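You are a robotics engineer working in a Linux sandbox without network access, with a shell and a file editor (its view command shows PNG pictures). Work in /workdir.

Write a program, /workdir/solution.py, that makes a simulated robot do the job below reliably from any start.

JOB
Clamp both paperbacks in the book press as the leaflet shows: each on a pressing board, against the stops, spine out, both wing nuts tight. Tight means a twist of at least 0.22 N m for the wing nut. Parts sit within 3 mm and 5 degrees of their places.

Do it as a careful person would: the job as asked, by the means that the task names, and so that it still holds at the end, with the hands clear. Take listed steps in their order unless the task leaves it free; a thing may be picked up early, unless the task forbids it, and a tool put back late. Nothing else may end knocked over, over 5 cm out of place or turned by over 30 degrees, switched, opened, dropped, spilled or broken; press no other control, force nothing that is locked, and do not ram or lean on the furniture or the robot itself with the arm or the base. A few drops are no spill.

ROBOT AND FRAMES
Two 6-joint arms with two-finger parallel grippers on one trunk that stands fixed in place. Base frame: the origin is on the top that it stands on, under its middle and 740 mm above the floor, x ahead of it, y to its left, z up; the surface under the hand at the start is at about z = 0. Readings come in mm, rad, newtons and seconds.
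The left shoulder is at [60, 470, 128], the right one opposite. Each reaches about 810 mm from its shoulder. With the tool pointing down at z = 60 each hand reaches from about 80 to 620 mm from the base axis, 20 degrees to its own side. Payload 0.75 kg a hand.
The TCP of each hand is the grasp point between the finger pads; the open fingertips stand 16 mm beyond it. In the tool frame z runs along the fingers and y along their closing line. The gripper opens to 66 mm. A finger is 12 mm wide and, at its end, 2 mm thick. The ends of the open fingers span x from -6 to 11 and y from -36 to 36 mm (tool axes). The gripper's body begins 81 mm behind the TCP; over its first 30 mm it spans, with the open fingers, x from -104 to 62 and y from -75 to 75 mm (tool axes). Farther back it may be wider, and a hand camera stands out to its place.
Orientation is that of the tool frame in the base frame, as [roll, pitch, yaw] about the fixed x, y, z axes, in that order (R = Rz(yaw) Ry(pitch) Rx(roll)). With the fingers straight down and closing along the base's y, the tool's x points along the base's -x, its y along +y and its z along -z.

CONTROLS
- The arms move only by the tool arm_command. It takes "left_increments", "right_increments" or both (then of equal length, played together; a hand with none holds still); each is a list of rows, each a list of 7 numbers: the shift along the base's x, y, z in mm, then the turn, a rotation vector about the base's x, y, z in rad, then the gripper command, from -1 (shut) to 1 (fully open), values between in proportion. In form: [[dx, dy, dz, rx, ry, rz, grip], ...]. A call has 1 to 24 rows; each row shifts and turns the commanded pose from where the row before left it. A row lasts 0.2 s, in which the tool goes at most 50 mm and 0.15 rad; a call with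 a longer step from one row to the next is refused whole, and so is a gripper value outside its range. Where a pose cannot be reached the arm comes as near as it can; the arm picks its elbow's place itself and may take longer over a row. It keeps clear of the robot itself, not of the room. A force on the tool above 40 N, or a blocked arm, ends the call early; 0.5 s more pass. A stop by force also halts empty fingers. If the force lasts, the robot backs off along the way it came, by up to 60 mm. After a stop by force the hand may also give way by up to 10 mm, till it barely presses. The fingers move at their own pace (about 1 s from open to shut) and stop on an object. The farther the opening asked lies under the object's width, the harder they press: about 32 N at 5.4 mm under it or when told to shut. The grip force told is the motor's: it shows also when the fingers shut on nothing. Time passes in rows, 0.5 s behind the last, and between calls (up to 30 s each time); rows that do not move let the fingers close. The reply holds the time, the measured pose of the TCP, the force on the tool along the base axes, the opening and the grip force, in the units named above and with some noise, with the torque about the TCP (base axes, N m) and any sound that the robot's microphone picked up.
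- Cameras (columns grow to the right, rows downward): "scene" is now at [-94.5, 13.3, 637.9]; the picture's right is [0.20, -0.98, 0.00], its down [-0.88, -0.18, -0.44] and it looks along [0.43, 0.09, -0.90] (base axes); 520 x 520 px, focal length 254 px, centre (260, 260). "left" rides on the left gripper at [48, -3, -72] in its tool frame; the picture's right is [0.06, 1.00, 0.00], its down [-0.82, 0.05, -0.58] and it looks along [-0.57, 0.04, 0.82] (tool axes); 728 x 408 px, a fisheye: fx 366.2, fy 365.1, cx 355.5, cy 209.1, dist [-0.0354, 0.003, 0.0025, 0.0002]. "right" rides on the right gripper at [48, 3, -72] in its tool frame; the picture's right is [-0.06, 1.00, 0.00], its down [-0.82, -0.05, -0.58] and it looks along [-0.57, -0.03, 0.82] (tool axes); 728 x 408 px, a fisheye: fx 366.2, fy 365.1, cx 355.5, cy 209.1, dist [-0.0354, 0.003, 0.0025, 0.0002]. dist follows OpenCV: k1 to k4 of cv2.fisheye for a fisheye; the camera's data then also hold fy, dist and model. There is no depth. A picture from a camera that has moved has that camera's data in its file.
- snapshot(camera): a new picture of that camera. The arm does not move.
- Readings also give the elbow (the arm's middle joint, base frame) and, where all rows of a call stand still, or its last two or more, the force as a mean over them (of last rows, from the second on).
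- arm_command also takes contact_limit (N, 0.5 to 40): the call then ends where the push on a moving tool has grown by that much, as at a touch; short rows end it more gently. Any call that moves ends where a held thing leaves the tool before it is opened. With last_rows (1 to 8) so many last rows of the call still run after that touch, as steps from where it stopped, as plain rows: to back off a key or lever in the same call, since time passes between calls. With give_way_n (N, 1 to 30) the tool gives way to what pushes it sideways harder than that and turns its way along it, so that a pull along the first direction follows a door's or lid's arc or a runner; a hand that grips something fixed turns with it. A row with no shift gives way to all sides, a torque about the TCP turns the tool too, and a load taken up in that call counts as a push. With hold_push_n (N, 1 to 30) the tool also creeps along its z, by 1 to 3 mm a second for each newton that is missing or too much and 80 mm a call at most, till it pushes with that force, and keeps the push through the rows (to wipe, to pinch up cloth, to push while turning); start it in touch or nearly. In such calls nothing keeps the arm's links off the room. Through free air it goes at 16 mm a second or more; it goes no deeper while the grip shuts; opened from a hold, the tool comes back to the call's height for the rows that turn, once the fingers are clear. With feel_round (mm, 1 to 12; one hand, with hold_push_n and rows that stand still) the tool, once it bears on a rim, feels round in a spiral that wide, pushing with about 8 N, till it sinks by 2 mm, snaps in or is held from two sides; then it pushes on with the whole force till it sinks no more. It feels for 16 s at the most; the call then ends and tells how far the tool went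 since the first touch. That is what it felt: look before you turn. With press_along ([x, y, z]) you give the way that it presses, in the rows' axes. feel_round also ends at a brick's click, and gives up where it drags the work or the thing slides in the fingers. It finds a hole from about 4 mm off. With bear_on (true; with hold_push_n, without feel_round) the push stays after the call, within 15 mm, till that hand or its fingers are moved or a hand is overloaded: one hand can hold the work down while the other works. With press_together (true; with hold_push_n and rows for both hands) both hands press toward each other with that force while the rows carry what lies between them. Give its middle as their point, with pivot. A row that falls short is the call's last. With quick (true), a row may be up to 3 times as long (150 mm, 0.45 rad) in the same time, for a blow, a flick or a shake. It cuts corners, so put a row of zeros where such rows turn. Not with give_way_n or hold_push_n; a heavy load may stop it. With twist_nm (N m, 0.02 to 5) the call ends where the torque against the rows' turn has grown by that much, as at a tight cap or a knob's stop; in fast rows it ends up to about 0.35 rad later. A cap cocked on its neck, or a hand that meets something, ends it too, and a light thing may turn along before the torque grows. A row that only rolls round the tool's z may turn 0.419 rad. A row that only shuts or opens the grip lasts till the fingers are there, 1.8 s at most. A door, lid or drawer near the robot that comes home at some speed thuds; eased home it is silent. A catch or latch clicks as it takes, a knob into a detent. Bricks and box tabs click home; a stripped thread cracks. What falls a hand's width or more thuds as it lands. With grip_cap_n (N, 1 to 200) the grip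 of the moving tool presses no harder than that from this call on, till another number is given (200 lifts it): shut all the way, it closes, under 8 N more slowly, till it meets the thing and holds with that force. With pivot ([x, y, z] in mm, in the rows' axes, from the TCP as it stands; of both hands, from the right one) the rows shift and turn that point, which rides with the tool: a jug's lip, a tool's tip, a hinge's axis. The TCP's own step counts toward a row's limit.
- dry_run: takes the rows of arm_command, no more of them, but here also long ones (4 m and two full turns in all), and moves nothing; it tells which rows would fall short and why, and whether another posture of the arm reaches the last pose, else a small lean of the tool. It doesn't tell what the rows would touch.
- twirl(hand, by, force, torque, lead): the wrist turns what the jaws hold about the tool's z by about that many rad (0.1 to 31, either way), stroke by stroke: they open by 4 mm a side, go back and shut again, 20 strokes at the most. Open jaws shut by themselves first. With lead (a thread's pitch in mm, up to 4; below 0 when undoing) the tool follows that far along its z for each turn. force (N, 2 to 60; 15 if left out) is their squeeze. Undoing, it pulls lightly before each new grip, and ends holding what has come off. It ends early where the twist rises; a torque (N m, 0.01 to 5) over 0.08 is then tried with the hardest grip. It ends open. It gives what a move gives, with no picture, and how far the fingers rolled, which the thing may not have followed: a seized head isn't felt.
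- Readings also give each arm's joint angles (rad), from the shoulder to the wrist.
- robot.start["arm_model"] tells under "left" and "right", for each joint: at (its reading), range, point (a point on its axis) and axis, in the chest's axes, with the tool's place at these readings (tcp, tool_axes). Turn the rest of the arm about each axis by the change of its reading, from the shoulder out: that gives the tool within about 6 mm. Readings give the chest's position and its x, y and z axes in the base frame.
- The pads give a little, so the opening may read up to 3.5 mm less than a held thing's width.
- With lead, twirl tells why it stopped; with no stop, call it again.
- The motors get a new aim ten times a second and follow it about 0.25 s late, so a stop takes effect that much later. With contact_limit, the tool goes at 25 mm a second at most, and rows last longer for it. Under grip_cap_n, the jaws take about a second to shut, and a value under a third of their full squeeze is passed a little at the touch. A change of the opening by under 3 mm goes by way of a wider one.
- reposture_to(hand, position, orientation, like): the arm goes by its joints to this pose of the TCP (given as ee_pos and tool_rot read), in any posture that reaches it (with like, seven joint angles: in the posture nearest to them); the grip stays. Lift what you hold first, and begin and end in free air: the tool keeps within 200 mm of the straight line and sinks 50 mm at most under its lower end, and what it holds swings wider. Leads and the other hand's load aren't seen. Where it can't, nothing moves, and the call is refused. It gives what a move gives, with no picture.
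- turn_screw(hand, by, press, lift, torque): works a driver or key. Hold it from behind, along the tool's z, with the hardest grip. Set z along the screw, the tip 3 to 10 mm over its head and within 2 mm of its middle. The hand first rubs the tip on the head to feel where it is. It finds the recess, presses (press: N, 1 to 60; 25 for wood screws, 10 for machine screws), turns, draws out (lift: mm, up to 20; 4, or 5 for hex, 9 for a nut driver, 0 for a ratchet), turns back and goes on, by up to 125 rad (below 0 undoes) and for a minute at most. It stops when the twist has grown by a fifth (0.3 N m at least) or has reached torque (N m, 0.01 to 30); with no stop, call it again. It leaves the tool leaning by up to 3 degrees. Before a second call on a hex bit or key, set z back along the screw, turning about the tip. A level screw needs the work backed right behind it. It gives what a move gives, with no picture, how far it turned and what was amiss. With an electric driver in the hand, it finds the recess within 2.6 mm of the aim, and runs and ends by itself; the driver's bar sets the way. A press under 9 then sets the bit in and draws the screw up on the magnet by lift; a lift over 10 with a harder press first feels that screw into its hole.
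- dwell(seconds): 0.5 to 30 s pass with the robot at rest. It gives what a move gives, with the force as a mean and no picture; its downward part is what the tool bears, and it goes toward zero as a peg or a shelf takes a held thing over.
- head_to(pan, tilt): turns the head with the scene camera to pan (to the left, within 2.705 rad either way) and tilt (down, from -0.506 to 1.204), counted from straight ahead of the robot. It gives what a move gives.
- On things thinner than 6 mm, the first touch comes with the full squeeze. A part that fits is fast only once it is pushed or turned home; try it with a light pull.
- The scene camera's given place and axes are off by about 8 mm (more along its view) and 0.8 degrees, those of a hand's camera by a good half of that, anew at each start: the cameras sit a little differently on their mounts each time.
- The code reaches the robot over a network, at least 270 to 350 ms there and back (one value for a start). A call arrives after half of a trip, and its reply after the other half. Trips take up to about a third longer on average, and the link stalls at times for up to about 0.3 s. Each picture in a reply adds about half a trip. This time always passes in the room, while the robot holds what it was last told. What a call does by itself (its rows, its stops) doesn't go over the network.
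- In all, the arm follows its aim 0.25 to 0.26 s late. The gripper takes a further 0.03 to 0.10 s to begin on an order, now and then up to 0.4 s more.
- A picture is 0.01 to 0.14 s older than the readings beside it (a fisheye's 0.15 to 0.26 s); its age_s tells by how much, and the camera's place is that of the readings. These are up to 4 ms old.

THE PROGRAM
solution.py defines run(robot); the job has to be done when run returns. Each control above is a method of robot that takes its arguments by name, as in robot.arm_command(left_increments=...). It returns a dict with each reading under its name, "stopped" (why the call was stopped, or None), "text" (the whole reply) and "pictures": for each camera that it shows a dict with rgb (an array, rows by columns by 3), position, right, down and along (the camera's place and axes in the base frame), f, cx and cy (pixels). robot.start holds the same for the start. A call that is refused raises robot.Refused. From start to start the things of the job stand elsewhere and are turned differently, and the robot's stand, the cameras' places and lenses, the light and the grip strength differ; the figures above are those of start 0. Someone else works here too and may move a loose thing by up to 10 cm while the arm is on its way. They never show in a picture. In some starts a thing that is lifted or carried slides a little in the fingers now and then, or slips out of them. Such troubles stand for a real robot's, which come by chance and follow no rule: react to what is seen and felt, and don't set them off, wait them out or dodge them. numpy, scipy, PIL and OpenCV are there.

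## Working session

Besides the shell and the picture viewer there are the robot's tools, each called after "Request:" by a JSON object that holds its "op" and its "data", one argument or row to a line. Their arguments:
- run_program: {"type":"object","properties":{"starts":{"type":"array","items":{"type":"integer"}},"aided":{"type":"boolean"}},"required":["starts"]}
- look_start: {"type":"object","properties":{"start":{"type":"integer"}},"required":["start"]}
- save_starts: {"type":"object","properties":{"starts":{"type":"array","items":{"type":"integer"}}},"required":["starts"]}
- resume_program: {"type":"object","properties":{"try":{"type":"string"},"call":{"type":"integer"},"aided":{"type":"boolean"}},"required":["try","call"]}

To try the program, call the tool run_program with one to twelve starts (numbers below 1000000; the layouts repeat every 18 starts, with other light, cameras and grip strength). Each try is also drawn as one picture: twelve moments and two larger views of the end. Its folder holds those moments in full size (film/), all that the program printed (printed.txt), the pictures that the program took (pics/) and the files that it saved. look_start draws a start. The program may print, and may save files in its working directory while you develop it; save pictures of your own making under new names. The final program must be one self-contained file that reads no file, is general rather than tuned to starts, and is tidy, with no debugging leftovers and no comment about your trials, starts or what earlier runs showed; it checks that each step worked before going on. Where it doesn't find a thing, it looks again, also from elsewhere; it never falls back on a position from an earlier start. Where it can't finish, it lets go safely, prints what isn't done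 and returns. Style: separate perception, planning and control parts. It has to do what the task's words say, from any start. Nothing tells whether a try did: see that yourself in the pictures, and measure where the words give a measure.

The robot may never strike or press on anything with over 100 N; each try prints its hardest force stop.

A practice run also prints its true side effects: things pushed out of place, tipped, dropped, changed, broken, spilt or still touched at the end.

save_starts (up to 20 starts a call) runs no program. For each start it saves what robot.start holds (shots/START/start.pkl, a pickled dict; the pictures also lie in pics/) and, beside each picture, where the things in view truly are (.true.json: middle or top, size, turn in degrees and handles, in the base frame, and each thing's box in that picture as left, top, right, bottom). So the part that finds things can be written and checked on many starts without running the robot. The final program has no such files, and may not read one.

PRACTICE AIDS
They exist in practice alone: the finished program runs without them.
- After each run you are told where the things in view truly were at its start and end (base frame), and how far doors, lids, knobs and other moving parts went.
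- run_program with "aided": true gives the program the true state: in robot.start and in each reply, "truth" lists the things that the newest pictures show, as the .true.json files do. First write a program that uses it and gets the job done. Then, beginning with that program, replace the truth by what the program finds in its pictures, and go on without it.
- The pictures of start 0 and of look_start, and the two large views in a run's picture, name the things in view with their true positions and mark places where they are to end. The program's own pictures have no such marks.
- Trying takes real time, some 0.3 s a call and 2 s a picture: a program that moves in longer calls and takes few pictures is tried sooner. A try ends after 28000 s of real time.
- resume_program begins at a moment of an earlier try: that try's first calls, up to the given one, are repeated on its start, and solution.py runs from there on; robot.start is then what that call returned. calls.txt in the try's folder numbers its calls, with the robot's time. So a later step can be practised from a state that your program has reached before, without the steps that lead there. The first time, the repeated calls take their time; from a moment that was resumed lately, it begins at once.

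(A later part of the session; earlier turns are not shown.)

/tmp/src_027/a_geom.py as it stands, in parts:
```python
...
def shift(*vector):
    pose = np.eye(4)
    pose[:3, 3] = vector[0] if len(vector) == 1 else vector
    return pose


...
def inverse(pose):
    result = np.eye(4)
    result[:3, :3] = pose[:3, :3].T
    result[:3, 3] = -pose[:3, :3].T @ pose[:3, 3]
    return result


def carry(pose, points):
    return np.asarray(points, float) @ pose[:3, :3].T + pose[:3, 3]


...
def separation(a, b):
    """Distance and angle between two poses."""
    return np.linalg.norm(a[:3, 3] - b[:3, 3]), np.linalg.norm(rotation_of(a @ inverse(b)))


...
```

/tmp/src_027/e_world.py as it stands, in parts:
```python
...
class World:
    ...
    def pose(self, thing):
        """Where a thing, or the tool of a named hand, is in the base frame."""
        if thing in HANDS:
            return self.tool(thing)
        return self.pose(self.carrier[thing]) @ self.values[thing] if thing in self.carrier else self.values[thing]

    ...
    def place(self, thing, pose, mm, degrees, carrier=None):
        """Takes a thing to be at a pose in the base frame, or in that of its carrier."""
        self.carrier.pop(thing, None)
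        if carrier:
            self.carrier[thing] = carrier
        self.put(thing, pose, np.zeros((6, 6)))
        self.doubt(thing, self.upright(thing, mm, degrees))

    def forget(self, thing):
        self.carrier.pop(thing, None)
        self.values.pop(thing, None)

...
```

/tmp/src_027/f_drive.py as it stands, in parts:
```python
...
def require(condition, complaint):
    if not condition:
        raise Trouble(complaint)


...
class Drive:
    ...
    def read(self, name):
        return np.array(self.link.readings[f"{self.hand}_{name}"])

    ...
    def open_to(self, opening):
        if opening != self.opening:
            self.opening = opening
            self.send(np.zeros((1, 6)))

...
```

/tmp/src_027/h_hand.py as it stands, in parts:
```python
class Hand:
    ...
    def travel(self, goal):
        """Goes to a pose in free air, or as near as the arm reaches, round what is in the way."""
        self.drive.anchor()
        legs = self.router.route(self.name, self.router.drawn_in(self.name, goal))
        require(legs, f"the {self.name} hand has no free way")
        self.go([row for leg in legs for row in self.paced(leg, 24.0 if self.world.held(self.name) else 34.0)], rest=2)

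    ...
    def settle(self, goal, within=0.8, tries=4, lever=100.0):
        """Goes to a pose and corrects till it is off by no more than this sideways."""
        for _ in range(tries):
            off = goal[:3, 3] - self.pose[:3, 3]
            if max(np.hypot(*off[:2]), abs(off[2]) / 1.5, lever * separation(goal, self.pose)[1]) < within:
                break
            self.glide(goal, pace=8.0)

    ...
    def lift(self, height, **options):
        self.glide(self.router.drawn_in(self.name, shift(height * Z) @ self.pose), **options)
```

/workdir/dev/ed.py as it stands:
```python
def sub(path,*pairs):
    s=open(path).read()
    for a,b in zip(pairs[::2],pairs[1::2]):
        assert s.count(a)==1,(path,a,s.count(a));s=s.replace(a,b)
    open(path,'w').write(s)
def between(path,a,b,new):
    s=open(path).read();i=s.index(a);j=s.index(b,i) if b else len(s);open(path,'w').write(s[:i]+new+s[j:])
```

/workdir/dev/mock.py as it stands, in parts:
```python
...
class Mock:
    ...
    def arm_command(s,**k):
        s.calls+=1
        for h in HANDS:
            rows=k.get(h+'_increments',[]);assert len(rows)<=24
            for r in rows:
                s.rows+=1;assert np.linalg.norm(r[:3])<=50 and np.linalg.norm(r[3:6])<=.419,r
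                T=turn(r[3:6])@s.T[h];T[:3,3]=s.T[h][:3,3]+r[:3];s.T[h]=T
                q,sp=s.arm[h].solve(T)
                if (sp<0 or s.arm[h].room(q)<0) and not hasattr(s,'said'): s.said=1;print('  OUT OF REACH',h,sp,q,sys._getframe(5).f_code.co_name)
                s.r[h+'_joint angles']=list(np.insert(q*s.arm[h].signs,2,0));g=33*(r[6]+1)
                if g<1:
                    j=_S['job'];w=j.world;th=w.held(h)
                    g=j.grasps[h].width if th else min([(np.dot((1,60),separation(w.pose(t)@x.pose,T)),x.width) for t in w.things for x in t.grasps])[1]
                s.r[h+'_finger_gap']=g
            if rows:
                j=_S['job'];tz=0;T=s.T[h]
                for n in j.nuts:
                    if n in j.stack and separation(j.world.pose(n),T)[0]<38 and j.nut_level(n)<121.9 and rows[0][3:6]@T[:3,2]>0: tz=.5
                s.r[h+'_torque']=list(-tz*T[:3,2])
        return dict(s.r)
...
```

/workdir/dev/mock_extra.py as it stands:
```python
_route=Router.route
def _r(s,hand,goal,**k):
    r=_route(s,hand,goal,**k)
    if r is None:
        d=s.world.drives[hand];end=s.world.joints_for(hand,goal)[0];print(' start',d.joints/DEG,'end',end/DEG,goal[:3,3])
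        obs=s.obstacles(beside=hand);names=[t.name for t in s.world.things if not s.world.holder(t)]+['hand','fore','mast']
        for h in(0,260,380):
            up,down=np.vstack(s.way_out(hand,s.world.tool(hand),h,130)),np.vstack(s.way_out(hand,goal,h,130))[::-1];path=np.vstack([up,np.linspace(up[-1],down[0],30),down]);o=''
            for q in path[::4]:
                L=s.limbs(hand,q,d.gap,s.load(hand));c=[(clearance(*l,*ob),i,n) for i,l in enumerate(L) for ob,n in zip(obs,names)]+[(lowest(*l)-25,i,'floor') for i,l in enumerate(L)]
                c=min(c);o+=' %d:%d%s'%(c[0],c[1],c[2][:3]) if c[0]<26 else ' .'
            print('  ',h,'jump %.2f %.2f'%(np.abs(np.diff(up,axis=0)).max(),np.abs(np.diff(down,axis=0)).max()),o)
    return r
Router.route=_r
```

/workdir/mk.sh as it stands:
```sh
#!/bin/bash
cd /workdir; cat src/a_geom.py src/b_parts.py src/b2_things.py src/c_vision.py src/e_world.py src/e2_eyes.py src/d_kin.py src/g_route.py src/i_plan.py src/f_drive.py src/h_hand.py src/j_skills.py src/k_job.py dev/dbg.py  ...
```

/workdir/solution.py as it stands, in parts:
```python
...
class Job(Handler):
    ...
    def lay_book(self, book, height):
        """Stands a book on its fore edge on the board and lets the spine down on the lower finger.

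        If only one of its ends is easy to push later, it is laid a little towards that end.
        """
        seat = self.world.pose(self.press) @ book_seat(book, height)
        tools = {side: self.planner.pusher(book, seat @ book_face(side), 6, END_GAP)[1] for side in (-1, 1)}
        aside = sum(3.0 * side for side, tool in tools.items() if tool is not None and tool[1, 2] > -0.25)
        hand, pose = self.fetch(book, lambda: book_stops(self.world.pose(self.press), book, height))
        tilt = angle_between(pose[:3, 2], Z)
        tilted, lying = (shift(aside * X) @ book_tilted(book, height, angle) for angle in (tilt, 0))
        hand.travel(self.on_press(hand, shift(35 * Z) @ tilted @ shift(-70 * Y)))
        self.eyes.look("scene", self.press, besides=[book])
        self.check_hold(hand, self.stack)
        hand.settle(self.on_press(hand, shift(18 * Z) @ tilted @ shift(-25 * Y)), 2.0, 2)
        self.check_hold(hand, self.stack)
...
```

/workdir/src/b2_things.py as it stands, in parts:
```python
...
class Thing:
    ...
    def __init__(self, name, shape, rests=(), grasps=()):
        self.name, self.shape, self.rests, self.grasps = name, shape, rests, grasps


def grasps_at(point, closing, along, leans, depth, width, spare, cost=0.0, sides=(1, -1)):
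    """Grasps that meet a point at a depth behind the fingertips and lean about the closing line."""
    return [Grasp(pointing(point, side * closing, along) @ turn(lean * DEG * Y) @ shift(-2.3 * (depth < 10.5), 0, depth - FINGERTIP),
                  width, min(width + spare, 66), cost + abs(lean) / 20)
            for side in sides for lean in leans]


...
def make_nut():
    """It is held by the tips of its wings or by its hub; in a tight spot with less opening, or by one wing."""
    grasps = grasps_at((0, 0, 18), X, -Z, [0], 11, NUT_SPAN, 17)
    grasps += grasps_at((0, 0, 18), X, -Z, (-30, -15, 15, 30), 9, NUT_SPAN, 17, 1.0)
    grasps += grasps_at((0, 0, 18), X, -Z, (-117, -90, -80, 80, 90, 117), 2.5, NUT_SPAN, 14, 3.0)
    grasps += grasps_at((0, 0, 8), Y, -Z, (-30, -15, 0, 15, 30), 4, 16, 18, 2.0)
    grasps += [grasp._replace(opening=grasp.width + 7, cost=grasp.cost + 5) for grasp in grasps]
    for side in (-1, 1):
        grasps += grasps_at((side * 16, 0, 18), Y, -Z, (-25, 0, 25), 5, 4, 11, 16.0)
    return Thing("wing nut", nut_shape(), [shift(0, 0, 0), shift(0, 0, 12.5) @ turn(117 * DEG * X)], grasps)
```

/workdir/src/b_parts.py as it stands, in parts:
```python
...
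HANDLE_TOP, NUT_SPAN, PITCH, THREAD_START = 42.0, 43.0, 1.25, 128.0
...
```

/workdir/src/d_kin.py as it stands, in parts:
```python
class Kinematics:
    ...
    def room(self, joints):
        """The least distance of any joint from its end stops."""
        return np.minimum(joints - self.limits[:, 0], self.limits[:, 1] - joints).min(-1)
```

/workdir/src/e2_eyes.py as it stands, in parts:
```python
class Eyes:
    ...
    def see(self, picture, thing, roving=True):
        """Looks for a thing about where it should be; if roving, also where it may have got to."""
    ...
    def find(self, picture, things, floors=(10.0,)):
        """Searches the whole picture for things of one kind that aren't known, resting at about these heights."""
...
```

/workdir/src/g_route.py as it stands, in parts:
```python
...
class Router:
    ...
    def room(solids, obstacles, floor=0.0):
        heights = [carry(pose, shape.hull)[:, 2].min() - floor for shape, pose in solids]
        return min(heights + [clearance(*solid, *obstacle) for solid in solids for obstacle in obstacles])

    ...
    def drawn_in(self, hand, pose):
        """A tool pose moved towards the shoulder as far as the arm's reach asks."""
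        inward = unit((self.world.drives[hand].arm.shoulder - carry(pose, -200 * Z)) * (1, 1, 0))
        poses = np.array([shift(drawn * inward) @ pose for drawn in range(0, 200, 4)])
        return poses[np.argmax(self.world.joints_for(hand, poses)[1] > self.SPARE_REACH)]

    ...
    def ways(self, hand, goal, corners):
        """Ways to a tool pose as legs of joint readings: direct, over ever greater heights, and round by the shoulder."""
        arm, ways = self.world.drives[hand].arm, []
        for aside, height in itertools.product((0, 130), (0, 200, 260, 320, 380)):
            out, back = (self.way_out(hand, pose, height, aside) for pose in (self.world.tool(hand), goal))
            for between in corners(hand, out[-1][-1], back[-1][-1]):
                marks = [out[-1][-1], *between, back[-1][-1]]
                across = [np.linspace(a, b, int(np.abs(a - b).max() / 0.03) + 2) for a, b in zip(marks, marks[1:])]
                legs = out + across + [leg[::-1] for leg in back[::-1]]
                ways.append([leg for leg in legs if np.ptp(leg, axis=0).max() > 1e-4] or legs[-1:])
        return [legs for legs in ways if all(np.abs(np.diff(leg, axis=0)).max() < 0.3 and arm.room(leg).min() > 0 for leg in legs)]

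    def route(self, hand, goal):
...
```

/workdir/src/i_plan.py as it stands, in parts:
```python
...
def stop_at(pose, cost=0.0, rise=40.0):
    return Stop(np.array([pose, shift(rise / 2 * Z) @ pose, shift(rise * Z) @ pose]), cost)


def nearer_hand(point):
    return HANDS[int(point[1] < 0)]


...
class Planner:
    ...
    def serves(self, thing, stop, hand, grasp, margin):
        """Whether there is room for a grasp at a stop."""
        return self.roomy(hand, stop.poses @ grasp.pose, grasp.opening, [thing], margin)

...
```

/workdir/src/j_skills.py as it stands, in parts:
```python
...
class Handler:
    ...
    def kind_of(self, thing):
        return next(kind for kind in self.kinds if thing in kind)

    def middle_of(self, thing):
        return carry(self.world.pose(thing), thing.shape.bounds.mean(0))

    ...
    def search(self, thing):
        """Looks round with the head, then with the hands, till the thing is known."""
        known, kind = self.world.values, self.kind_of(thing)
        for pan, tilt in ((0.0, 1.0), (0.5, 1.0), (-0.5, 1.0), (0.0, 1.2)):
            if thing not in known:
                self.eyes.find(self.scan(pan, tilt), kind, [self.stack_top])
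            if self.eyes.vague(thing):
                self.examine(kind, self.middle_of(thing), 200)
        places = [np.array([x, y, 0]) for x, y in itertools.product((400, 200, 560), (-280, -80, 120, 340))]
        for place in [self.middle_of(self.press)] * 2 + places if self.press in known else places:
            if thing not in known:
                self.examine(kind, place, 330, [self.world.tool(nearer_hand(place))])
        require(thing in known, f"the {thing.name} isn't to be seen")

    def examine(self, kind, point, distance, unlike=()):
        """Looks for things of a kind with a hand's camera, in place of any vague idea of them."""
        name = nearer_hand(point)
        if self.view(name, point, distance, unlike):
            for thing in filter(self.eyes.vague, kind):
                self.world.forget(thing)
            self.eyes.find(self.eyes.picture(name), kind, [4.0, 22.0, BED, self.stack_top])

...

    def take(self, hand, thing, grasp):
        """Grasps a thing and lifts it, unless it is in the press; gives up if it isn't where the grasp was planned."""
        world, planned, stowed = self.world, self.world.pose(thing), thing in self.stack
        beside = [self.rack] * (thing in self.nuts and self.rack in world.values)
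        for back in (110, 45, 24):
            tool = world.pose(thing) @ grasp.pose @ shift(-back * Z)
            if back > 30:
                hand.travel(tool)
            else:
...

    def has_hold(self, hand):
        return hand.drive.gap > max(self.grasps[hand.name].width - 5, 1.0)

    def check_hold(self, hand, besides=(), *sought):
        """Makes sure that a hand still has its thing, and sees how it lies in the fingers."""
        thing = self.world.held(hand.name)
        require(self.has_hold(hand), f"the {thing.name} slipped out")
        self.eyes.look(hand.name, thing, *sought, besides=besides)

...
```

```bash
cd /workdir && sed -E 's/ +/ /g' runs/027_start49/log.txt | grep -vE "see scene|see .* (pressing|pink|green|press|parts)" | cut -c1-200 | tail -32
```

```text
[414] CLEAR right at [ 259.7 -497.6 308. ] F [-0.7 -0.1 -0.1] T [ 0. 0.01 -0.03] gap 49.5 0.2
[415] PLAN platen places 0 0.0s None
[419] SCAN [('press', [267, 149, 64], 38), ('wing ', [375, -201, 17], 75), ('parts', [359, -171, 15], -90), ('leafl', [650, 164, 133], -85)]
[419] PLAN platen places 560 0.2s None
[419] PRINT Trouble: no hand can bring the platen to its place.
[419] CLEAR left at [264.9 499.9 306.2] F [9.3 0.8 6. ] T [0.1 0.07 0.05] gap 21.6 25.3
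[422] see left platen FAIL (25 0.48 -0.20) (26 0.46 -0.19) chi 5 d [-2.8 0.4 -0.5 -0.1 -3.3 0.1] at [256.8 499.8 316.6] yaw 178.9 up [48.9 0.5 29.9] held [ 21.9 0.5 11.2 1.1 -49.5 -0.9]
[422] hold left at [264.6 500.2 326.6] F [ -9.2 0.2 -14.9] T [ 0.02 -0.34 0. ] gap 21.6 25.4
[422] CLEAR right at [ 259.7 -497.6 308. ] F [ 0.9 -0.3 0.2] T [-0.01 0. 0.03] gap 49.5 0.1
[423] PLAN platen places 0 0.0s None
[425] SCAN [('press', [267, 149, 65], 38), ('wing ', [375, -201, 17], 75), ('parts', [359, -171, 15], -90), ('leafl', [650, 164, 133], -85)]
[425] PLAN platen places 568 0.2s None
[425] PRINT Trouble: no hand can bring the platen to its place.
[425] CLEAR left at [265. 500.3 327. ] F [-6.7 -0.4 -9.4] T [ 0.03 -0.24 0. ] gap 21.6 25.2
[428] see left platen FAIL (53 0.19 0.00) (34 0.47 -0.18) chi 1 d [-1.5 0.1 -0.8 0.2 -0.9 0.3] at [257.3 499. 343.7] yaw 178.7 up [48.8 0.3 30. ] held [ 21.9 0.5 11.2 1.1 -49.5 -0.9]
[428] hold left at [264.9 499.2 353.8] F [ -8.4 -0.4 -16. ] T [-0.01 -0.34 -0.02] gap 21.6 25.0
[428] CLEAR right at [ 259.7 -497.6 308. ] F [ 0. -0.2 0.2] T [-0.01 0.03 0. ] gap 49.5 0.1
[429] PLAN platen places 0 0.0s None
[432] SCAN [('press', [267, 149, 65], 38), ('wing ', [375, -202, 17], 75), ('parts', [359, -171, 15], -90), ('leafl', [650, 164, 133], -85)]
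[432] PLAN platen places 512 0.2s None
[432] PRINT Trouble: no hand can bring the platen to its place.
[432] CLEAR left at [272.4 498.7 301.8] F [9. 2.4 5.9] T [0.07 0.25 0.01] gap 21.6 24.6
[435] see left platen FAIL (21 0.43 -0.19) (21 0.38 -0.09) chi 2 d [-1.3 0.1 -0.7 -0.3 -3.4 0.2] at [262.5 498.3 314.8] yaw 178.1 up [49.4 1. 29. ] held [ 21.9 0.5 11.2 1.1 -49.5 -0.9]
[435] hold left at [270.7 498.8 324.7] F [ -8.9 -0.1 -14. ] T [ 0.17 -0.37 -0.01] gap 21.6 24.7
[435] CLEAR right at [ 259.6 -497.7 308. ] F [ 0.9 -0.6 -0.4] T [-0.02 0.04 0.01] gap 49.5 0.1
[438] SCAN [('press', [267, 149, 65], 38), ('wing ', [375, -202, 16], 74), ('parts', [359, -171, 15], -90), ('leafl', [650, 164, 133], -85)]
[438] PLAN platen places 0 0.1s None
[440] STOPPED arm_command stopped in row 24 (left hand): the force on the tool changed by as much as was asked; the commanded pose now lies on the row's line, as far along as the tool got
[441] CLEAR left at [273.4 497.9 148.6] F [-5.5 -1.1 -3.7] T [ 0.01 -0.3 0.04] gap 49.7 0.1
[444] STEP 6 park t 1046.6 cpu 138
[444] SAVED step6 call 444
[446] PRINT Not done: put on the platen, screw on the first wing nut, screw on the second wing nut, tighten the wing nuts.
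```

```bash
cd /workdir && cat > /tmp/e7.py <<'E'
exec(open('/workdir/dev/ed.py').read())
sub('src/b2_things.py','''4, 16, 18, 2.0)
''','''4, 16, 18, 2.0)
    grasps += grasps_at((0, 0, 18), X, -Z, (-155, -140, 140, 155), 2.5, NUT_SPAN, 14, 3.0)
''','''        self.name, self.shape, self.rests, self.grasps = name, shape, rests, grasps
''','''        self.name, self.shape, self.rests, self.grasps = name, shape, rests, grasps

    def shun(self, failed):
        """Makes a grasp that failed, and those like it, dearer."""
        self.grasps = [grasp._replace(cost=grasp.cost + 6 * (np.dot((1, 60), separation(grasp.pose, failed.pose)) < 22))
                       for grasp in self.grasps]
''')
sub('src/j_skills.py','''        known, kind = self.world.values, self.kind_of(thing)
''','''        known, kind, views = self.world.values, self.kind_of(thing), []
''','''                self.examine(kind, self.middle_of(thing), 200)
''','''                point = self.middle_of(thing)
                self.examine(kind, point, 200, views)
                views.append(self.world.tool(nearer_hand(point)))
''')
between('src/j_skills.py','    def take(self','    def has_hold','''    def reach_for(self, hand, thing, grasp):
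        """Shuts the fingers on a thing, looking on the way; gives up if it isn't where the grasp was planned."""
        world, planned = self.world, self.world.pose(thing)
        beside = [self.rack] * (thing in self.nuts and self.rack in world.values)
        for back in (110, 45, 24):
            tool = world.pose(thing) @ grasp.pose @ shift(-back * Z)
            if back > 30:
                hand.travel(tool)
            else:
                hand.settle(tool, 2.0, 2)
            hand.drive.open_to(grasp.opening)
            picture = self.eyes.picture(hand.name)
            if not self.eyes.see(picture, thing):
                world.forget(thing)
                self.eyes.find(picture, self.kind_of(thing))
                return False
            for other in beside:
                self.eyes.see(picture, other, roving=False)
            distance, angle = separation(planned, world.pose(thing))
            if distance > 35 or angle > 0.35 or not self.planner.serves(thing, stop_at(world.pose(thing)), hand.name, grasp, -2.0):
                return False
        hand.settle(world.pose(thing) @ grasp.pose, 1.2, 3)
        hand.drive.open_to(0)
        require(abs(hand.drive.gap - grasp.width + 1) < 3.5, f"the fingers missed the {thing.name}")
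        return True

    def take(self, hand, thing, grasp):
        """Grasps a thing and lifts it, unless it is in the press; tells whether it was there."""
        stowed = thing in self.stack
        try:
            if not self.reach_for(hand, thing, grasp):
                return False
        except Trouble:
            thing.shun(grasp)
            raise
        in_tool = inverse(hand.pose) @ self.world.pose(thing)
        in_tool = shift(-carry(in_tool, grasp.pose[:3, 3])[1] * Y) @ in_tool
        self.world.place(thing, in_tool, 1.5, 2.0, hand.name)
        self.grasps[hand.name] = grasp
        if not stowed:
            hand.lift(40, pace=8.0)
        self.check_hold(hand)
        return True

''')
E
python /tmp/e7.py; ./mk.sh; timeout 560 ./mock.sh 2>&1 | cut -c1-220; cat /tmp/a.txt /tmp/b.txt | cut -c1-220
```

```text
pr:L[0] gr:R[3] gr:L[10] pr:L[0] pi:R[3] pi:L[10] pl:R[10] pl:L[3] wi:R[22] l lean 0 wi:R[0] wi:L[0] l lean 0 Both paperbacks are clamped.
start 0 calls 584 rows 3942 77s
pr:L[0] gr:R[4] pr:L[0] pi:R[3] pl:R[3] pl:L[8]   OUT OF REACH left -1.1368683772161603e-13 [-1.2  0.8  0.2  0.   2.2  0.1] _fo
wi:R[2] l lean 0 wi:R[2] l lean 0 Both paperbacks are clamped.
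start 1 calls 508 rows 3500 56s
pr:L[0] gr:R[3] pr:L[0] pi:R[3] pl:L[7] wi:R[2] l lean 0 wi:R[0] wi:L[0] l lean 0 Both paperbacks are clamped.
start 2 calls 500 rows 3372 60s
pr:L[0] gr:R[3] gr:L[10] pr:L[0] pi:R[3] pi:L[10] pl:R[3] pl:L[8] wi:R[4] l lean 0 wi:R[22] l lean 4 Both paperbacks are clamped.
start 3 calls 545 rows 3719 47s
pr:L[0] gr:R[4] gr:L[10] pr:L[0] pi:R[3] pi:L[10] pl:R[3] pl:L[9] wi:R[22] l lean 0 wi:R[27] wi:L[0] l lean 0 Both paperbacks are clamped.
start 4 calls 578 rows 3910 76s
pr:L[0] gr:R[3] gr:L[10] pr:L[0] pi:R[3] pi:L[10] pl:R[0] wi:R[3] l lean 4 wi:R[22] l lean 16 Both paperbacks are clamped.
start 5 calls 546 rows 3703 94s
pr:L[0] gr:R[2] gr:L[10] pr:L[0] pi:R[2] pi:L[10] pl:R[2] wi:R[1] r lean 0 wi:R[2] l lean 0 Both paperbacks are clamped.
start 6 calls 536 rows 3693 96s
pr:L[2] gr:R[5] pr:L[0] pi:R[5] pl:R[7] wi:R[0] r lean 0 wi:R[1] wi:L[0] l lean 0 Both paperbacks are clamped.
start 9 calls 512 rows 3530 70s
pr:L[0] gr:R[4] pr:L[0] pi:R[3] pl:R[3] pl:L[5] wi:R[2] l lean 0 wi:R[9] l lean 0 Both paperbacks are clamped.
start 10 calls 524 rows 3563 55s
pr:L[0] gr:R[4] gr:L[10] pr:L[0] pi:R[3] pi:L[10] pl:R[3] pl:L[10] wi:R[5] l lean 0 wi:R[11] l lean 4 Both paperbacks are clamped.
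start 11 calls 549 rows 3733 60s
pr:L[0] gr:R[4] gr:L[10] pr:L[0] pi:R[4] pi:L[10] pl:L[0] wi:R[2] l lean 0 wi:R[0] wi:L[4] l lean 4 Both paperbacks are clamped.
start 12 calls 547 rows 3694 59s
pr:L[0] gr:R[3] pr:L[0] pi:R[2] pl:R[3] pl:L[9] wi:R[2] l lean 0 wi:R[10] wi:L[11] l lean 0 Both paperbacks are clamped.
start 13 calls 535 rows 3647 71s
pr:L[2] gr:R[3] gr:L[10] pr:L[0] pi:R[3] pi:L[10] pl:L[0] wi:R[22] l lean 0 wi:R[0] wi:L[0] l lean 0 Both paperbacks are clamped.
start 14 calls 564 rows 3812 94s
pr:L[0] gr:R[4] pr:L[0] pi:R[3] pl:R[6] wi:R[4] l lean 0 wi:R[0] wi:L[0] l lean 0 Both paperbacks are clamped.
start 15 calls 504 rows 3410 108s
```

```bash
cd /workdir; pgrep -af mock.py; cat /tmp/a.txt /tmp/b.txt | grep -c clamped; tail -n 3 /tmp/a.txt /tmp/b.txt | cut -c1-200; grep -n "def reach_for\|def shun\|def pusher\|def far_corners\|def clutter_shape" solution.py
```

```text
14
==> /tmp/a.txt <==
start 5 calls 546 rows 3703 94s
pr:L[0] gr:R[2] gr:L[10] pr:L[0] pi:R[2] pi:L[10] pl:R[2] wi:R[1] r lean 0 wi:R[2] l lean 0 Both paperbacks are clamped.
start 6 calls 536 rows 3693 96s

==> /tmp/b.txt <==
start 14 calls 564 rows 3812 94s
pr:L[0] gr:R[4] pr:L[0] pi:R[3] pl:R[6] wi:R[4] l lean 0 wi:R[0] wi:L[0] l lean 0 Both paperbacks are clamped.
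start 15 calls 504 rows 3410 108s
362:    def shun(self, failed):
723:def clutter_shape(bare, leaflet):
1138:    def far_corners(self, hand, start, end):
1259:    def pusher(self, book, face, way, gap):
1768:    def reach_for(self, hand, thing, grasp):
```

```bash
cd /workdir && export OMP_NUM_THREADS=1 OPENBLAS_NUM_THREADS=1; sed -i 's/sys._getframe(5).f_code.co_name)/[f.name for f in traceback.extract_stack()][-9:])/' dev/mock.py; (timeout 500 python dev/mock.py 1 7 8 > /tmp/a.txt 2>&1 & timeout 500 python dev/mock.py 16 17 > /tmp/b.txt 2>&1; wait); cat /tmp/a.txt /tmp/b.txt | cut -c1-260
```

```text
pr:L[0] gr:R[4] pr:L[0] pi:R[3] pl:R[3] pl:L[8]   OUT OF REACH left -1.1368683772161603e-13 [-1.2  0.8  0.2  0.   2.2  0.1] ['thread_plate', 'travel', 'go', '_fo', 'follow', 'send', '_c', 'call', 'arm_command']
wi:R[2] l lean 0 wi:R[2] l lean 0 Both paperbacks are clamped.
start 1 calls 508 rows 3500 62s
pr:L[0] gr:R[4] pr:L[0] pi:R[3] pl:R[3] pl:L[4]   OUT OF REACH left -1.1368683772161603e-13 [-1.2  0.8  0.2  0.   2.2 -0.9] ['thread_plate', 'travel', 'go', '_fo', 'follow', 'send', '_c', 'call', 'arm_command']
wi:R[5] l lean 0 wi:R[5] l lean 0 Both paperbacks are clamped.
start 7 calls 503 rows 3440 81s
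pr:L[0] gr:R[4] gr:L[3] pr:L[0] pi:R[3] pi:L[10] pl:R[3] pl:L[3] wi:R[5] l lean 8 wi:R[0] wi:L[0] l lean 0 Both paperbacks are clamped.
start 8 calls 582 rows 3865 95s
pr:L[0] gr:R[8] pr:L[0] pi:R[6] pl:R[3] pl:L[3] wi:R[2] l lean 0 wi:R[1] wi:L[0] l lean 0 Both paperbacks are clamped.
start 16 calls 556 rows 3656 82s
pr:L[0] gr:R[3] pr:L[0] pi:R[3] pl:R[3] pl:L[5] wi:R[4] l lean 0 wi:R[2] l lean 20 Both paperbacks are clamped.
start 17 calls 542 rows 3828 90s
```

```bash
cd /workdir && cat > /tmp/e8.py <<'E'
exec(open('/workdir/dev/ed.py').read())
sub('src/g_route.py','for drawn in range(0, 200, 4)','for drawn in range(0, 300, 4)',
'''        return [legs for legs in ways if all(np.abs(np.diff(leg, axis=0)).max() < 0.3 and arm.room(leg).min() > 0 for leg in legs)]
''','''        return [legs for legs in ways if all(map(arm.can_follow, legs))]
''')
sub('src/d_kin.py','''self.limits[:, 1] - joints).min(-1)
''','''self.limits[:, 1] - joints).min(-1)

    def can_follow(self, path):
        """Whether a path of joint angles has no jump, meets no end stop and never has the elbow straight."""
        return np.abs(np.diff(path, axis=0)).max() < 0.3 and self.room(path).min() > 0 and path[:, 2].min() > self.crook + 0.1
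''')
E
python /tmp/e8.py; ./mk.sh; export OMP_NUM_THREADS=1 OPENBLAS_NUM_THREADS=1; (timeout 500 python dev/mock.py 1 > /tmp/a.txt 2>&1 & timeout 500 python dev/mock.py 7 > /tmp/b.txt 2>&1; wait); cat /tmp/a.txt /tmp/b.txt | cut -c1-260
cat > dev/x_far.py <<'E'

_S['flip']=True
E
sed -e 's/aside = sum(3.0 \* side for/aside = sum(-3.0 * side for/' solution.py > /tmp/s.py && cp /tmp/s.py solution.py && grep -n "aside = sum" solution.py; rm dev/x_far.py
```

```text
pr:L[0] gr:R[4] pr:L[0] pi:R[3] pl:R[3] pl:L[8] wi:R[2] l lean 0 wi:R[2] l lean 0 Both paperbacks are clamped.
start 1 calls 508 rows 3492 75s
pr:L[0] gr:R[4] pr:L[0] pi:R[3] pl:R[3] pl:L[4] wi:R[5] l lean 0 wi:R[5] l lean 0 Both paperbacks are clamped.
start 7 calls 503 rows 3439 75s
1969:        aside = sum(-3.0 * side for side, tool in tools.items() if tool is not None and tool[1, 2] > -0.25)
```

Request:
{"op": "run_program", "data": {
  "starts": [61,64,71,59,65,67,62,63,56,57,66,70]
}}

```text
start 61: the program ran to its end; ended at 1707 s after 739 calls; force stops 0; side effects: none; picture: runs/028_start61/film.png
truly, at the start (base frame, mm): press base middle [238.0, 77.0, 67.0], turned -21.0 degrees; pressing board middle [277.0, 488.0, 27.0], turned -127.0 degrees; green paperback middle [410.0, -85.0, 61.0], turned -90.0 degrees; pressing board middle [371.0, 416.0, 27.0], turned -127.0 degrees; pink paperback middle [410.0, -140.0, 61.0], turned -90.0 degrees; press platen middle [267.0, -170.0, 43.0], turned -90.0 degrees; wing nut middle [373.0, -268.0, 20.0], turned 86.0 degrees; wing nut middle [418.0, -261.0, 20.0], turned -51.0 degrees; press parts holder middle [355.0, -170.0, 15.0], turned -90.0 degrees; book press leaflet middle [601.0, 180.0, 133.0], turned -89.0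 degrees; chalk packet middle [680.0, -335.0, 70.0], turned -93.0 degrees; eraser packet middle [680.0, -335.0, 42.0], turned -88.0 degrees; staple packet middle [680.0, -335.0, 14.0], turned -91.0 degrees; book pocket packet middle [660.0, -455.0, 85.0], turned -88.0 degrees; carbon paper packet middle [660.0, -455.0, 51.0], turned -91.0 degrees; receipt slip packet middle [660.0, -455.0, 17.0], turned -86.0 degrees
truly, at the end (base frame, mm): press base middle [238.0, 77.0, 67.0], turned -21.0 degrees; pressing board middle [238.0, 78.0, 83.0], turned -21.0 degrees; green paperback middle [235.0, 72.0, 69.0], turned 119.0 degrees; pressing board middle [238.0, 77.0, 54.0], turned -21.0 degrees; pink paperback middle [236.0, 72.0, 96.0], turned 143.0 degrees; press platen middle [238.0, 78.0, 126.0], turned -21.0 degrees; wing nut middle [322.0, 45.0, 133.0], turned -26.0 degrees; wing nut middle [154.0, 110.0, 133.0], turned 165.0 degrees; board rest middle [324.0, 452.0, 11.0], turned -127.0 degrees
Trouble: the right hand was stopped in row 8 (right hand): the held thing left the tool; the commanded pose is now the measured one.
Both paperbacks are clamped.

start 64: the program ran to its end; ended at 1872 s after 820 calls; force stops 0; side effects: none; picture: runs/028_start64/film.png
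truly, at the start (base frame, mm): press base middle [249.0, 82.0, 67.0], turned 0.0 degrees; pressing board middle [240.0, 328.0, 27.0], turned -98.0 degrees; green paperback middle [410.0, -85.0, 61.0], turned -90.0 degrees; pressing board middle [357.0, 312.0, 27.0], turned -98.0 degrees; pink paperback middle [410.0, -140.0, 61.0], turned -90.0 degrees; press platen middle [267.0, -170.0, 43.0], turned -90.0 degrees; wing nut middle [344.0, -260.0, 20.0], turned -113.0 degrees; wing nut middle [484.0, -271.0, 20.0], turned 144.0 degrees; press parts holder middle [355.0, -170.0, 15.0], turned -90.0 degrees; chalk packet middle [680.0, -335.0, 70.0], turned -93.0 degrees; book pocket packet middle [660.0, -455.0, 85.0], turned -88.0 degrees; book press leaflet middle [580.0, 232.0, 133.0], turned -83.0 degrees; eraser packet middle [680.0, -335.0, 42.0], turned -88.0 degrees; carbon paper packet middle [660.0, -455.0, 51.0], turned -91.0 degrees; staple packet middle [680.0, -335.0, 14.0], turned -91.0 degrees; receipt slip packet middle [660.0, -455.0, 17.0], turned -86.0 degrees
truly, at the end (base frame, mm): press base middle [249.0, 82.0, 67.0], turned 1.0 degrees; pressing board middle [249.0, 82.0, 83.0], turned 1.0 degrees; green paperback middle [249.0, 76.0, 69.0], turned 126.0 degrees; pressing board middle [248.0, 81.0, 54.0], turned -179.0 degrees; pink paperback middle [248.0, 76.0, 96.0], turned 138.0 degrees; press platen middle [249.0, 81.0, 126.0], turned -179.0 degrees; wing nut middle [159.0, 80.0, 133.0], turned 44.0 degrees; wing nut middle [339.0, 83.0, 133.0], turned 58.0 degrees; board rest middle [298.0, 320.0, 11.0], turned -98.0 degrees
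Trouble: the left hand was stopped in row 9 (left hand): the held thing left the tool; the commanded pose is now the measured one.
Trouble: the left hand was stopped in row 9 (left hand): the held thing left the tool; the commanded pose is now the measured one.
Both paperbacks are clamped.

start 71: the program ran to its end; ended at 600 s after 216 calls; force stops 0; side effects: none; picture: runs/028_start71/film.png
truly, at the start (base frame, mm): press base middle [361.0, 16.0, 67.0], turned -10.0 degrees; pressing board middle [277.0, 266.0, 27.0], turned -57.0 degrees; green paperback middle [410.0, -135.0, 61.0], turned -90.0 degrees; pressing board middle [376.0, 330.0, 27.0], turned -57.0 degrees; pink paperback middle [410.0, -190.0, 61.0], turned -90.0 degrees; press platen middle [267.0, -220.0, 43.0], turned -90.0 degrees; wing nut middle [370.0, -280.0, 20.0], turned -90.0 degrees; wing nut middle [484.0, -269.0, 20.0], turned -136.0 degrees; press parts holder middle [355.0, -220.0, 15.0], turned -90.0 degrees; book press leaflet middle [621.0, 43.0, 133.0], turned -88.0 degrees; board rest middle [326.0, 298.0, 11.0], turned -57.0 degrees
truly, at the end (base frame, mm): press base middle [363.0, 5.0, 67.0], turned -4.0 degrees; pressing board middle [362.0, 29.0, 111.0], turned 11.0 degrees; green paperback middle [361.0, -1.0, 69.0], turned -95.0 degrees; pressing board middle [363.0, 5.0, 55.0], turned -4.0 degrees; pink paperback middle [410.0, -190.0, 61.0], turned -90.0 degrees; press platen middle [267.0, -220.0, 43.0], turned -90.0 degrees; wing nut middle [370.0, -280.0, 20.0], turned -90.0 degrees; wing nut middle [484.0, -269.0, 20.0], turned -136.0 degrees; board rest middle [326.0, 298.0, 11.0], turned -57.0 degrees; press parts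 holder middle [355.0, -220.0, 15.0], turned -90.0 degrees
Trouble: the left hand was stopped in row 7 (left hand): the held thing left the tool; the commanded pose is now the measured one.
Trouble: no hand can bring the pressing board to its place.
Trouble: no hand can bring the pressing board to its place.
Trouble: no hand can bring the pressing board to its place.
Not done: put in the second board, put in the pink paperback, put on the platen, screw on the first wing nut, screw on the second wing nut, tighten the wing nuts.

start 59: the program ran to its end; ended at 1863 s after 798 calls; force stops 0; side effects: none; picture: runs/028_start59/film.png
truly, at the start (base frame, mm): press base middle [365.0, 19.0, 67.0], turned -169.0 degrees; pressing board middle [268.0, 424.0, 27.0], turned -116.0 degrees; green paperback middle [410.0, -135.0, 61.0], turned -90.0 degrees; pressing board middle [373.0, 372.0, 27.0], turned -116.0 degrees; pink paperback middle [410.0, -190.0, 61.0], turned -90.0 degrees; press platen middle [267.0, -220.0, 43.0], turned -90.0 degrees; wing nut middle [370.0, -323.0, 20.0], turned 33.0 degrees; wing nut middle [547.0, -304.0, 12.0], turned -75.0 degrees; press parts holder middle [355.0, -220.0, 15.0], turned -90.0 degrees; board rest middle [320.0, 398.0, 11.0], turned -116.0 degrees; drawing pin packet middle [680.0, 525.0, 70.0], turned -91.0 degrees; price tag packet middle [660.0, 645.0, 85.0], turned -86.0 degrees; paper clip packet middle [680.0, 525.0, 42.0], turned -86.0 degrees; index card packet middle [660.0, 645.0, 51.0], turned -93.0 degrees; rubber band packet middle [680.0, 525.0, 14.0], turned -93.0 degrees; envelope packet middle [660.0, 645.0, 17.0], turned -88.0 degrees
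truly, at the end (base frame, mm): press base middle [365.0, 19.0, 67.0], turned -169.0 degrees; pressing board middle [365.0, 19.0, 83.0], turned 11.0 degrees; green paperback middle [366.0, 25.0, 69.0], turned -167.0 degrees; pressing board middle [365.0, 20.0, 54.0], turned 11.0 degrees; pink paperback middle [365.0, 25.0, 96.0], turned -175.0 degrees; press platen middle [366.0, 20.0, 126.0], turned -169.0 degrees; wing nut middle [277.0, 2.0, 133.0], turned 121.0 degrees; wing nut middle [454.0, 36.0, 133.0], turned 129.0 degrees; board rest middle [320.0, 398.0, 11.0], turned -116.0 degrees; press parts holder middle [355.0, -220.0, 15.0], turned -90.0 degrees
Both paperbacks are clamped.

start 65: the program ran to its end; ended at 1896 s after 837 calls; force stops 0; side effects: none; picture: runs/028_start65/film.png
truly, at the start (base frame, mm): press base middle [319.0, 94.0, 67.0], turned 175.0 degrees; pressing board middle [290.0, 391.0, 27.0], turned -68.0 degrees; green paperback middle [406.0, -69.0, 61.0], turned -90.0 degrees; pressing board middle [399.0, 436.0, 27.0], turned -68.0 degrees; pink paperback middle [406.0, -124.0, 61.0], turned -90.0 degrees; press platen middle [407.0, -304.0, 26.0], turned -180.0 degrees; wing nut middle [342.0, -204.0, 20.0], turned 10.0 degrees; wing nut middle [521.0, -218.0, 7.0], turned -104.0 degrees; press parts holder middle [351.0, -154.0, 15.0], turned -90.0 degrees; book press leaflet middle [616.0, 159.0, 133.0], turned -92.0 degrees; board rest middle [344.0, 414.0, 11.0], turned -68.0 degrees
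truly, at the end (base frame, mm): press base middle [319.0, 94.0, 67.0], turned 175.0 degrees; pressing board middle [318.0, 93.0, 83.0], turned -5.0 degrees; green paperback middle [319.0, 100.0, 69.0], turned 153.0 degrees; pressing board middle [319.0, 94.0, 54.0], turned -5.0 degrees; pink paperback middle [320.0, 100.0, 96.0], turned 158.0 degrees; press platen middle [319.0, 93.0, 126.0], turned 175.0 degrees; wing nut middle [409.0, 86.0, 133.0], turned 38.0 degrees; wing nut middle [229.0, 102.0, 133.0], turned -118.0 degrees; board rest middle [344.0, 414.0, 11.0], turned -68.0 degrees
Both paperbacks are clamped.

start 67: the program ran to its end; ended at 1850 s after 803 calls; force stops 0; side effects: none; picture: runs/028_start67/film.png
truly, at the start (base frame, mm): press base middle [262.0, 148.0, 67.0], turned 37.0 degrees; pressing board middle [302.0, 459.0, 27.0], turned -103.0 degrees; green paperback middle [410.0, -85.0, 61.0], turned -90.0 degrees; pressing board middle [417.0, 432.0, 27.0], turned -103.0 degrees; pink paperback middle [410.0, -140.0, 61.0], turned -90.0 degrees; press platen middle [267.0, -170.0, 43.0], turned -90.0 degrees; wing nut middle [369.0, -201.0, 20.0], turned -105.0 degrees; wing nut middle [519.0, -219.0, 7.0], turned 66.0 degrees; press parts holder middle [355.0, -170.0, 15.0], turned -90.0 degrees; book press leaflet middle [629.0, 164.0, 133.0], turned -89.0 degrees; board rest middle [359.0, 445.0, 11.0], turned -103.0 degrees
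truly, at the end (base frame, mm): press base middle [262.0, 148.0, 67.0], turned 37.0 degrees; pressing board middle [261.0, 149.0, 54.0], turned 37.0 degrees; green paperback middle [267.0, 144.0, 69.0], turned -75.0 degrees; pressing board middle [261.0, 148.0, 83.0], turned -143.0 degrees; pink paperback middle [266.0, 142.0, 96.0], turned -129.0 degrees; press platen middle [263.0, 148.0, 126.0], turned -143.0 degrees; wing nut middle [190.0, 94.0, 133.0], turned 51.0 degrees; wing nut middle [333.0, 203.0, 133.0], turned -54.0 degrees; board rest middle [359.0, 445.0, 11.0], turned -103.0 degrees
Both paperbacks are clamped.

start 62: the program ran to its end; ended at 2032 s after 886 calls; force stops 0; side effects: none; picture: runs/028_start62/film.png
truly, at the start (base frame, mm): press base middle [352.0, 106.0, 67.0], turned 136.0 degrees; pressing board middle [260.0, 453.0, 27.0], turned -101.0 degrees; green paperback middle [410.0, -85.0, 61.0], turned -90.0 degrees; pressing board middle [376.0, 429.0, 27.0], turned -101.0 degrees; pink paperback middle [410.0, -140.0, 61.0], turned -90.0 degrees; press platen middle [267.0, -170.0, 43.0], turned -90.0 degrees; wing nut middle [356.0, -257.0, 20.0], turned 19.0 degrees; wing nut middle [474.0, -252.0, 20.0], turned -36.0 degrees; press parts holder middle [355.0, -170.0, 15.0], turned -90.0 degrees; book press leaflet middle [627.0, 114.0, 133.0], turned -91.0 degrees; board rest middle [318.0, 441.0, 11.0], turned -101.0 degrees
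truly, at the end (base frame, mm): press base middle [352.0, 106.0, 67.0], turned 136.0 degrees; pressing board middle [352.0, 105.0, 83.0], turned -44.0 degrees; green paperback middle [355.0, 111.0, 69.0], turned 116.0 degrees; pressing board middle [352.0, 105.0, 54.0], turned -43.0 degrees; pink paperback middle [356.0, 110.0, 96.0], turned 72.0 degrees; press platen middle [351.0, 107.0, 126.0], turned 137.0 degrees; wing nut middle [287.0, 168.0, 133.0], turned 152.0 degrees; wing nut middle [417.0, 44.0, 133.0], turned -41.0 degrees; board rest middle [318.0, 441.0, 11.0], turned -101.0 degrees
Trouble: no hand can bring the green paperback to its place.
Trouble: the wing nut isn't where it was put.
 "solution.py", line 2157, in tighten
    nut = max(loose, key=self.nut_level)
  File "solution.py", line 2056, in nut_level
    return self.in_press(nut)[2, 3]
           ~~~~~~~~~~~~~^^^^^
  File "solution.py", line 1854, in in_press
    return inverse(self.world.pose(self.press)) @ self.world.pose(thing)
                                                  ~~~~~~~~~~~~~~~^^^^^^^
  File "solution.py", line 804, in pose
    return self.pose(self.carrier[thing]) @ self.values[thing] if thing in self.carrier else self.values[thing]
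                                                                                             ~~~~~~~~~~~^^^^^^^
KeyError: <<run_path>.Thing object at 0x7f56185e5940>

start 63: the program ran to its end; ended at 1676 s after 701 calls; force stops 0; side effects: none; picture: runs/028_start63/film.png
truly, at the start (base frame, mm): press base middle [327.0, 36.0, 67.0], turned -121.0 degrees; pressing board middle [221.0, 325.0, 27.0], turned -85.0 degrees; green paperback middle [410.0, -185.0, 61.0], turned -90.0 degrees; pressing board middle [338.0, 335.0, 27.0], turned -85.0 degrees; pink paperback middle [410.0, -240.0, 61.0], turned -90.0 degrees; press platen middle [173.0, -245.0, 26.0], turned -101.0 degrees; wing nut middle [387.0, -373.0, 20.0], turned 136.0 degrees; wing nut middle [495.0, -334.0, 20.0], turned -56.0 degrees; press parts holder middle [355.0, -270.0, 15.0], turned -90.0 degrees; book press leaflet middle [628.0, 92.0, 133.0], turned -90.0 degrees; board rest middle [279.0, 330.0, 11.0], turned -85.0 degrees
truly, at the end (base frame, mm): press base middle [327.0, 36.0, 67.0], turned -121.0 degrees; pressing board middle [327.0, 37.0, 83.0], turned 59.0 degrees; green paperback middle [323.0, 40.0, 69.0], turned -78.0 degrees; pressing board middle [327.0, 37.0, 54.0], turned -121.0 degrees; pink paperback middle [322.0, 40.0, 96.0], turned -85.0 degrees; press platen middle [328.0, 37.0, 126.0], turned -121.0 degrees; wing nut middle [280.0, -41.0, 133.0], turned -169.0 degrees; wing nut middle [374.0, 113.0, 133.0], turned -3.0 degrees; board rest middle [279.0, 330.0, 11.0], turned -85.0 degrees; press parts holder middle [355.0, -270.0, 15.0], turned -90.0 degrees
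Both paperbacks are clamped.

start 56: the program ran to its end; ended at 1696 s after 746 calls; force stops 0; side effects: none; picture: runs/028_start56/film.png
truly, at the start (base frame, mm): press base middle [314.0, 143.0, 67.0], turned 16.0 degrees; pressing board middle [314.0, 445.0, 27.0], turned -90.0 degrees; green paperback middle [408.0, -69.0, 61.0], turned -90.0 degrees; pressing board middle [432.0, 445.0, 27.0], turned -90.0 degrees; pink paperback middle [409.0, -124.0, 61.0], turned -90.0 degrees; press platen middle [176.0, -183.0, 26.0], turned 97.0 degrees; wing nut middle [393.0, -184.0, 20.0], turned 78.0 degrees; wing nut middle [488.0, -192.0, 20.0], turned -136.0 degrees; press parts holder middle [354.0, -155.0, 15.0], turned -89.0 degrees; book press leaflet middle [619.0, 100.0, 133.0], turned -91.0 degrees; board rest middle [373.0, 445.0, 11.0], turned -90.0 degrees; chalk packet middle [680.0, -335.0, 70.0], turned -93.0 degrees; eraser packet middle [680.0, -335.0, 42.0], turned -88.0 degrees
truly, at the end (base frame, mm): press base middle [314.0, 143.0, 67.0], turned 17.0 degrees; pressing board middle [314.0, 144.0, 83.0], turned -163.0 degrees; green paperback middle [316.0, 138.0, 69.0], turned 135.0 degrees; pressing board middle [315.0, 143.0, 54.0], turned 17.0 degrees; pink paperback middle [318.0, 139.0, 96.0], turned 167.0 degrees; press platen middle [315.0, 144.0, 126.0], turned -163.0 degrees; wing nut middle [228.0, 118.0, 133.0], turned -107.0 degrees; wing nut middle [400.0, 169.0, 133.0], turned 26.0 degrees; board rest middle [373.0, 445.0, 11.0], turned -90.0 degrees
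Both paperbacks are clamped.

start 57: the program ran to its end; ended at 1814 s after 798 calls; force stops 0; side effects: none; picture: runs/028_start57/film.png
truly, at the start (base frame, mm): press base middle [295.0, 63.0, 67.0], turned -177.0 degrees; pressing board middle [296.0, 401.0, 27.0], turned -102.0 degrees; green paperback middle [400.0, -92.0, 61.0], turned -93.0 degrees; pressing board middle [411.0, 378.0, 27.0], turned -102.0 degrees; pink paperback middle [398.0, -147.0, 61.0], turned -93.0 degrees; press platen middle [253.0, -170.0, 43.0], turned -93.0 degrees; wing nut middle [339.0, -272.0, 20.0], turned 91.0 degrees; wing nut middle [571.0, -229.0, 12.0], turned -12.0 degrees; press parts holder middle [341.0, -174.0, 15.0], turned -93.0 degrees; book press leaflet middle [612.0, 102.0, 133.0], turned -91.0 degrees; chalk packet middle [680.0, -335.0, 70.0], turned -93.0 degrees; eraser packet middle [680.0, -335.0, 42.0], turned -88.0 degrees; book pocket packet middle [660.0, -455.0, 85.0], turned -88.0 degrees; staple packet middle [680.0, -335.0, 14.0], turned -91.0 degrees; carbon paper packet middle [660.0, -455.0, 51.0], turned -91.0 degrees; receipt slip packet middle [660.0, -455.0, 17.0], turned -86.0 degrees
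truly, at the end (base frame, mm): press base middle [295.0, 63.0, 67.0], turned -177.0 degrees; pressing board middle [296.0, 63.0, 54.0], turned -177.0 degrees; green paperback middle [296.0, 69.0, 69.0], turned -171.0 degrees; pressing board middle [294.0, 63.0, 83.0], turned -177.0 degrees; pink paperback middle [295.0, 69.0, 96.0], turned -179.0 degrees; press platen middle [295.0, 64.0, 126.0], turned -177.0 degrees; wing nut middle [205.0, 58.0, 133.0], turned -137.0 degrees; wing nut middle [385.0, 68.0, 133.0], turned 31.0 degrees; board rest middle [353.0, 389.0, 11.0], turned -102.0 degrees
Both paperbacks are clamped.

start 66: the program ran to its end; ended at 1854 s after 784 calls; force stops 0; side effects: none; picture: runs/028_start66/film.png
truly, at the start (base frame, mm): press base middle [326.0, 95.0, 67.0], turned -175.0 degrees; pressing board middle [232.0, 408.0, 27.0], turned -94.0 degrees; green paperback middle [401.0, -68.0, 61.0], turned -90.0 degrees; pressing board middle [349.0, 398.0, 27.0], turned -94.0 degrees; pink paperback middle [402.0, -123.0, 61.0], turned -90.0 degrees; press platen middle [137.0, -147.0, 21.0], turned -77.0 degrees; wing nut middle [379.0, -242.0, 20.0], turned -114.0 degrees; wing nut middle [479.0, -245.0, 20.0], turned -146.0 degrees; press parts holder middle [347.0, -153.0, 15.0], turned -90.0 degrees; book press leaflet middle [608.0, 183.0, 133.0], turned -89.0 degrees; chalk packet middle [680.0, -335.0, 70.0], turned -93.0 degrees; eraser packet middle [680.0, -335.0, 42.0], turned -88.0 degrees; board rest middle [291.0, 403.0, 11.0], turned -94.0 degrees
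truly, at the end (base frame, mm): press base middle [326.0, 95.0, 67.0], turned -175.0 degrees; pressing board middle [327.0, 94.0, 54.0], turned -175.0 degrees; green paperback middle [326.0, 101.0, 69.0], turned 11.0 degrees; pressing board middle [327.0, 94.0, 83.0], turned -174.0 degrees; pink paperback middle [326.0, 101.0, 96.0], turned 23.0 degrees; press platen middle [326.0, 96.0, 126.0], turned 5.0 degrees; wing nut middle [236.0, 86.0, 133.0], turned 63.0 degrees; wing nut middle [415.0, 103.0, 133.0], turned 151.0 degrees; board rest middle [291.0, 403.0, 11.0], turned -94.0 degrees
Both paperbacks are clamped.

start 70: the program ran to its end; ended at 1692 s after 754 calls; force stops 0; side effects: none; picture: runs/028_start70/film.png
truly, at the start (base frame, mm): press base middle [345.0, 138.0, 67.0], turned -101.0 degrees; pressing board middle [283.0, 466.0, 27.0], turned -102.0 degrees; green paperback middle [410.0, -85.0, 61.0], turned -90.0 degrees; pressing board middle [398.0, 442.0, 27.0], turned -102.0 degrees; pink paperback middle [410.0, -140.0, 61.0], turned -90.0 degrees; press platen middle [267.0, -170.0, 43.0], turned -90.0 degrees; wing nut middle [353.0, -207.0, 20.0], turned 144.0 degrees; wing nut middle [474.0, -241.0, 20.0], turned -54.0 degrees; press parts holder middle [355.0, -170.0, 15.0], turned -90.0 degrees; book press leaflet middle [615.0, 79.0, 133.0], turned -89.0 degrees; chalk packet middle [680.0, -335.0, 70.0], turned -93.0 degrees; board rest middle [341.0, 454.0, 11.0], turned -102.0 degrees
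truly, at the end (base frame, mm): press base middle [343.0, 139.0, 67.0], turned -102.0 degrees; pressing board middle [344.0, 138.0, 83.0], turned -102.0 degrees; green paperback middle [338.0, 141.0, 69.0], turned 61.0 degrees; pressing board middle [343.0, 140.0, 54.0], turned 78.0 degrees; pink paperback middle [337.0, 139.0, 96.0], turned 72.0 degrees; press platen middle [342.0, 140.0, 126.0], turned 78.0 degrees; wing nut middle [362.0, 227.0, 132.0], turned 178.0 degrees; wing nut middle [325.0, 51.0, 133.0], turned -129.0 degrees; board rest middle [341.0, 454.0, 11.0], turned -102.0 degrees
Both paperbacks are clamped.
```

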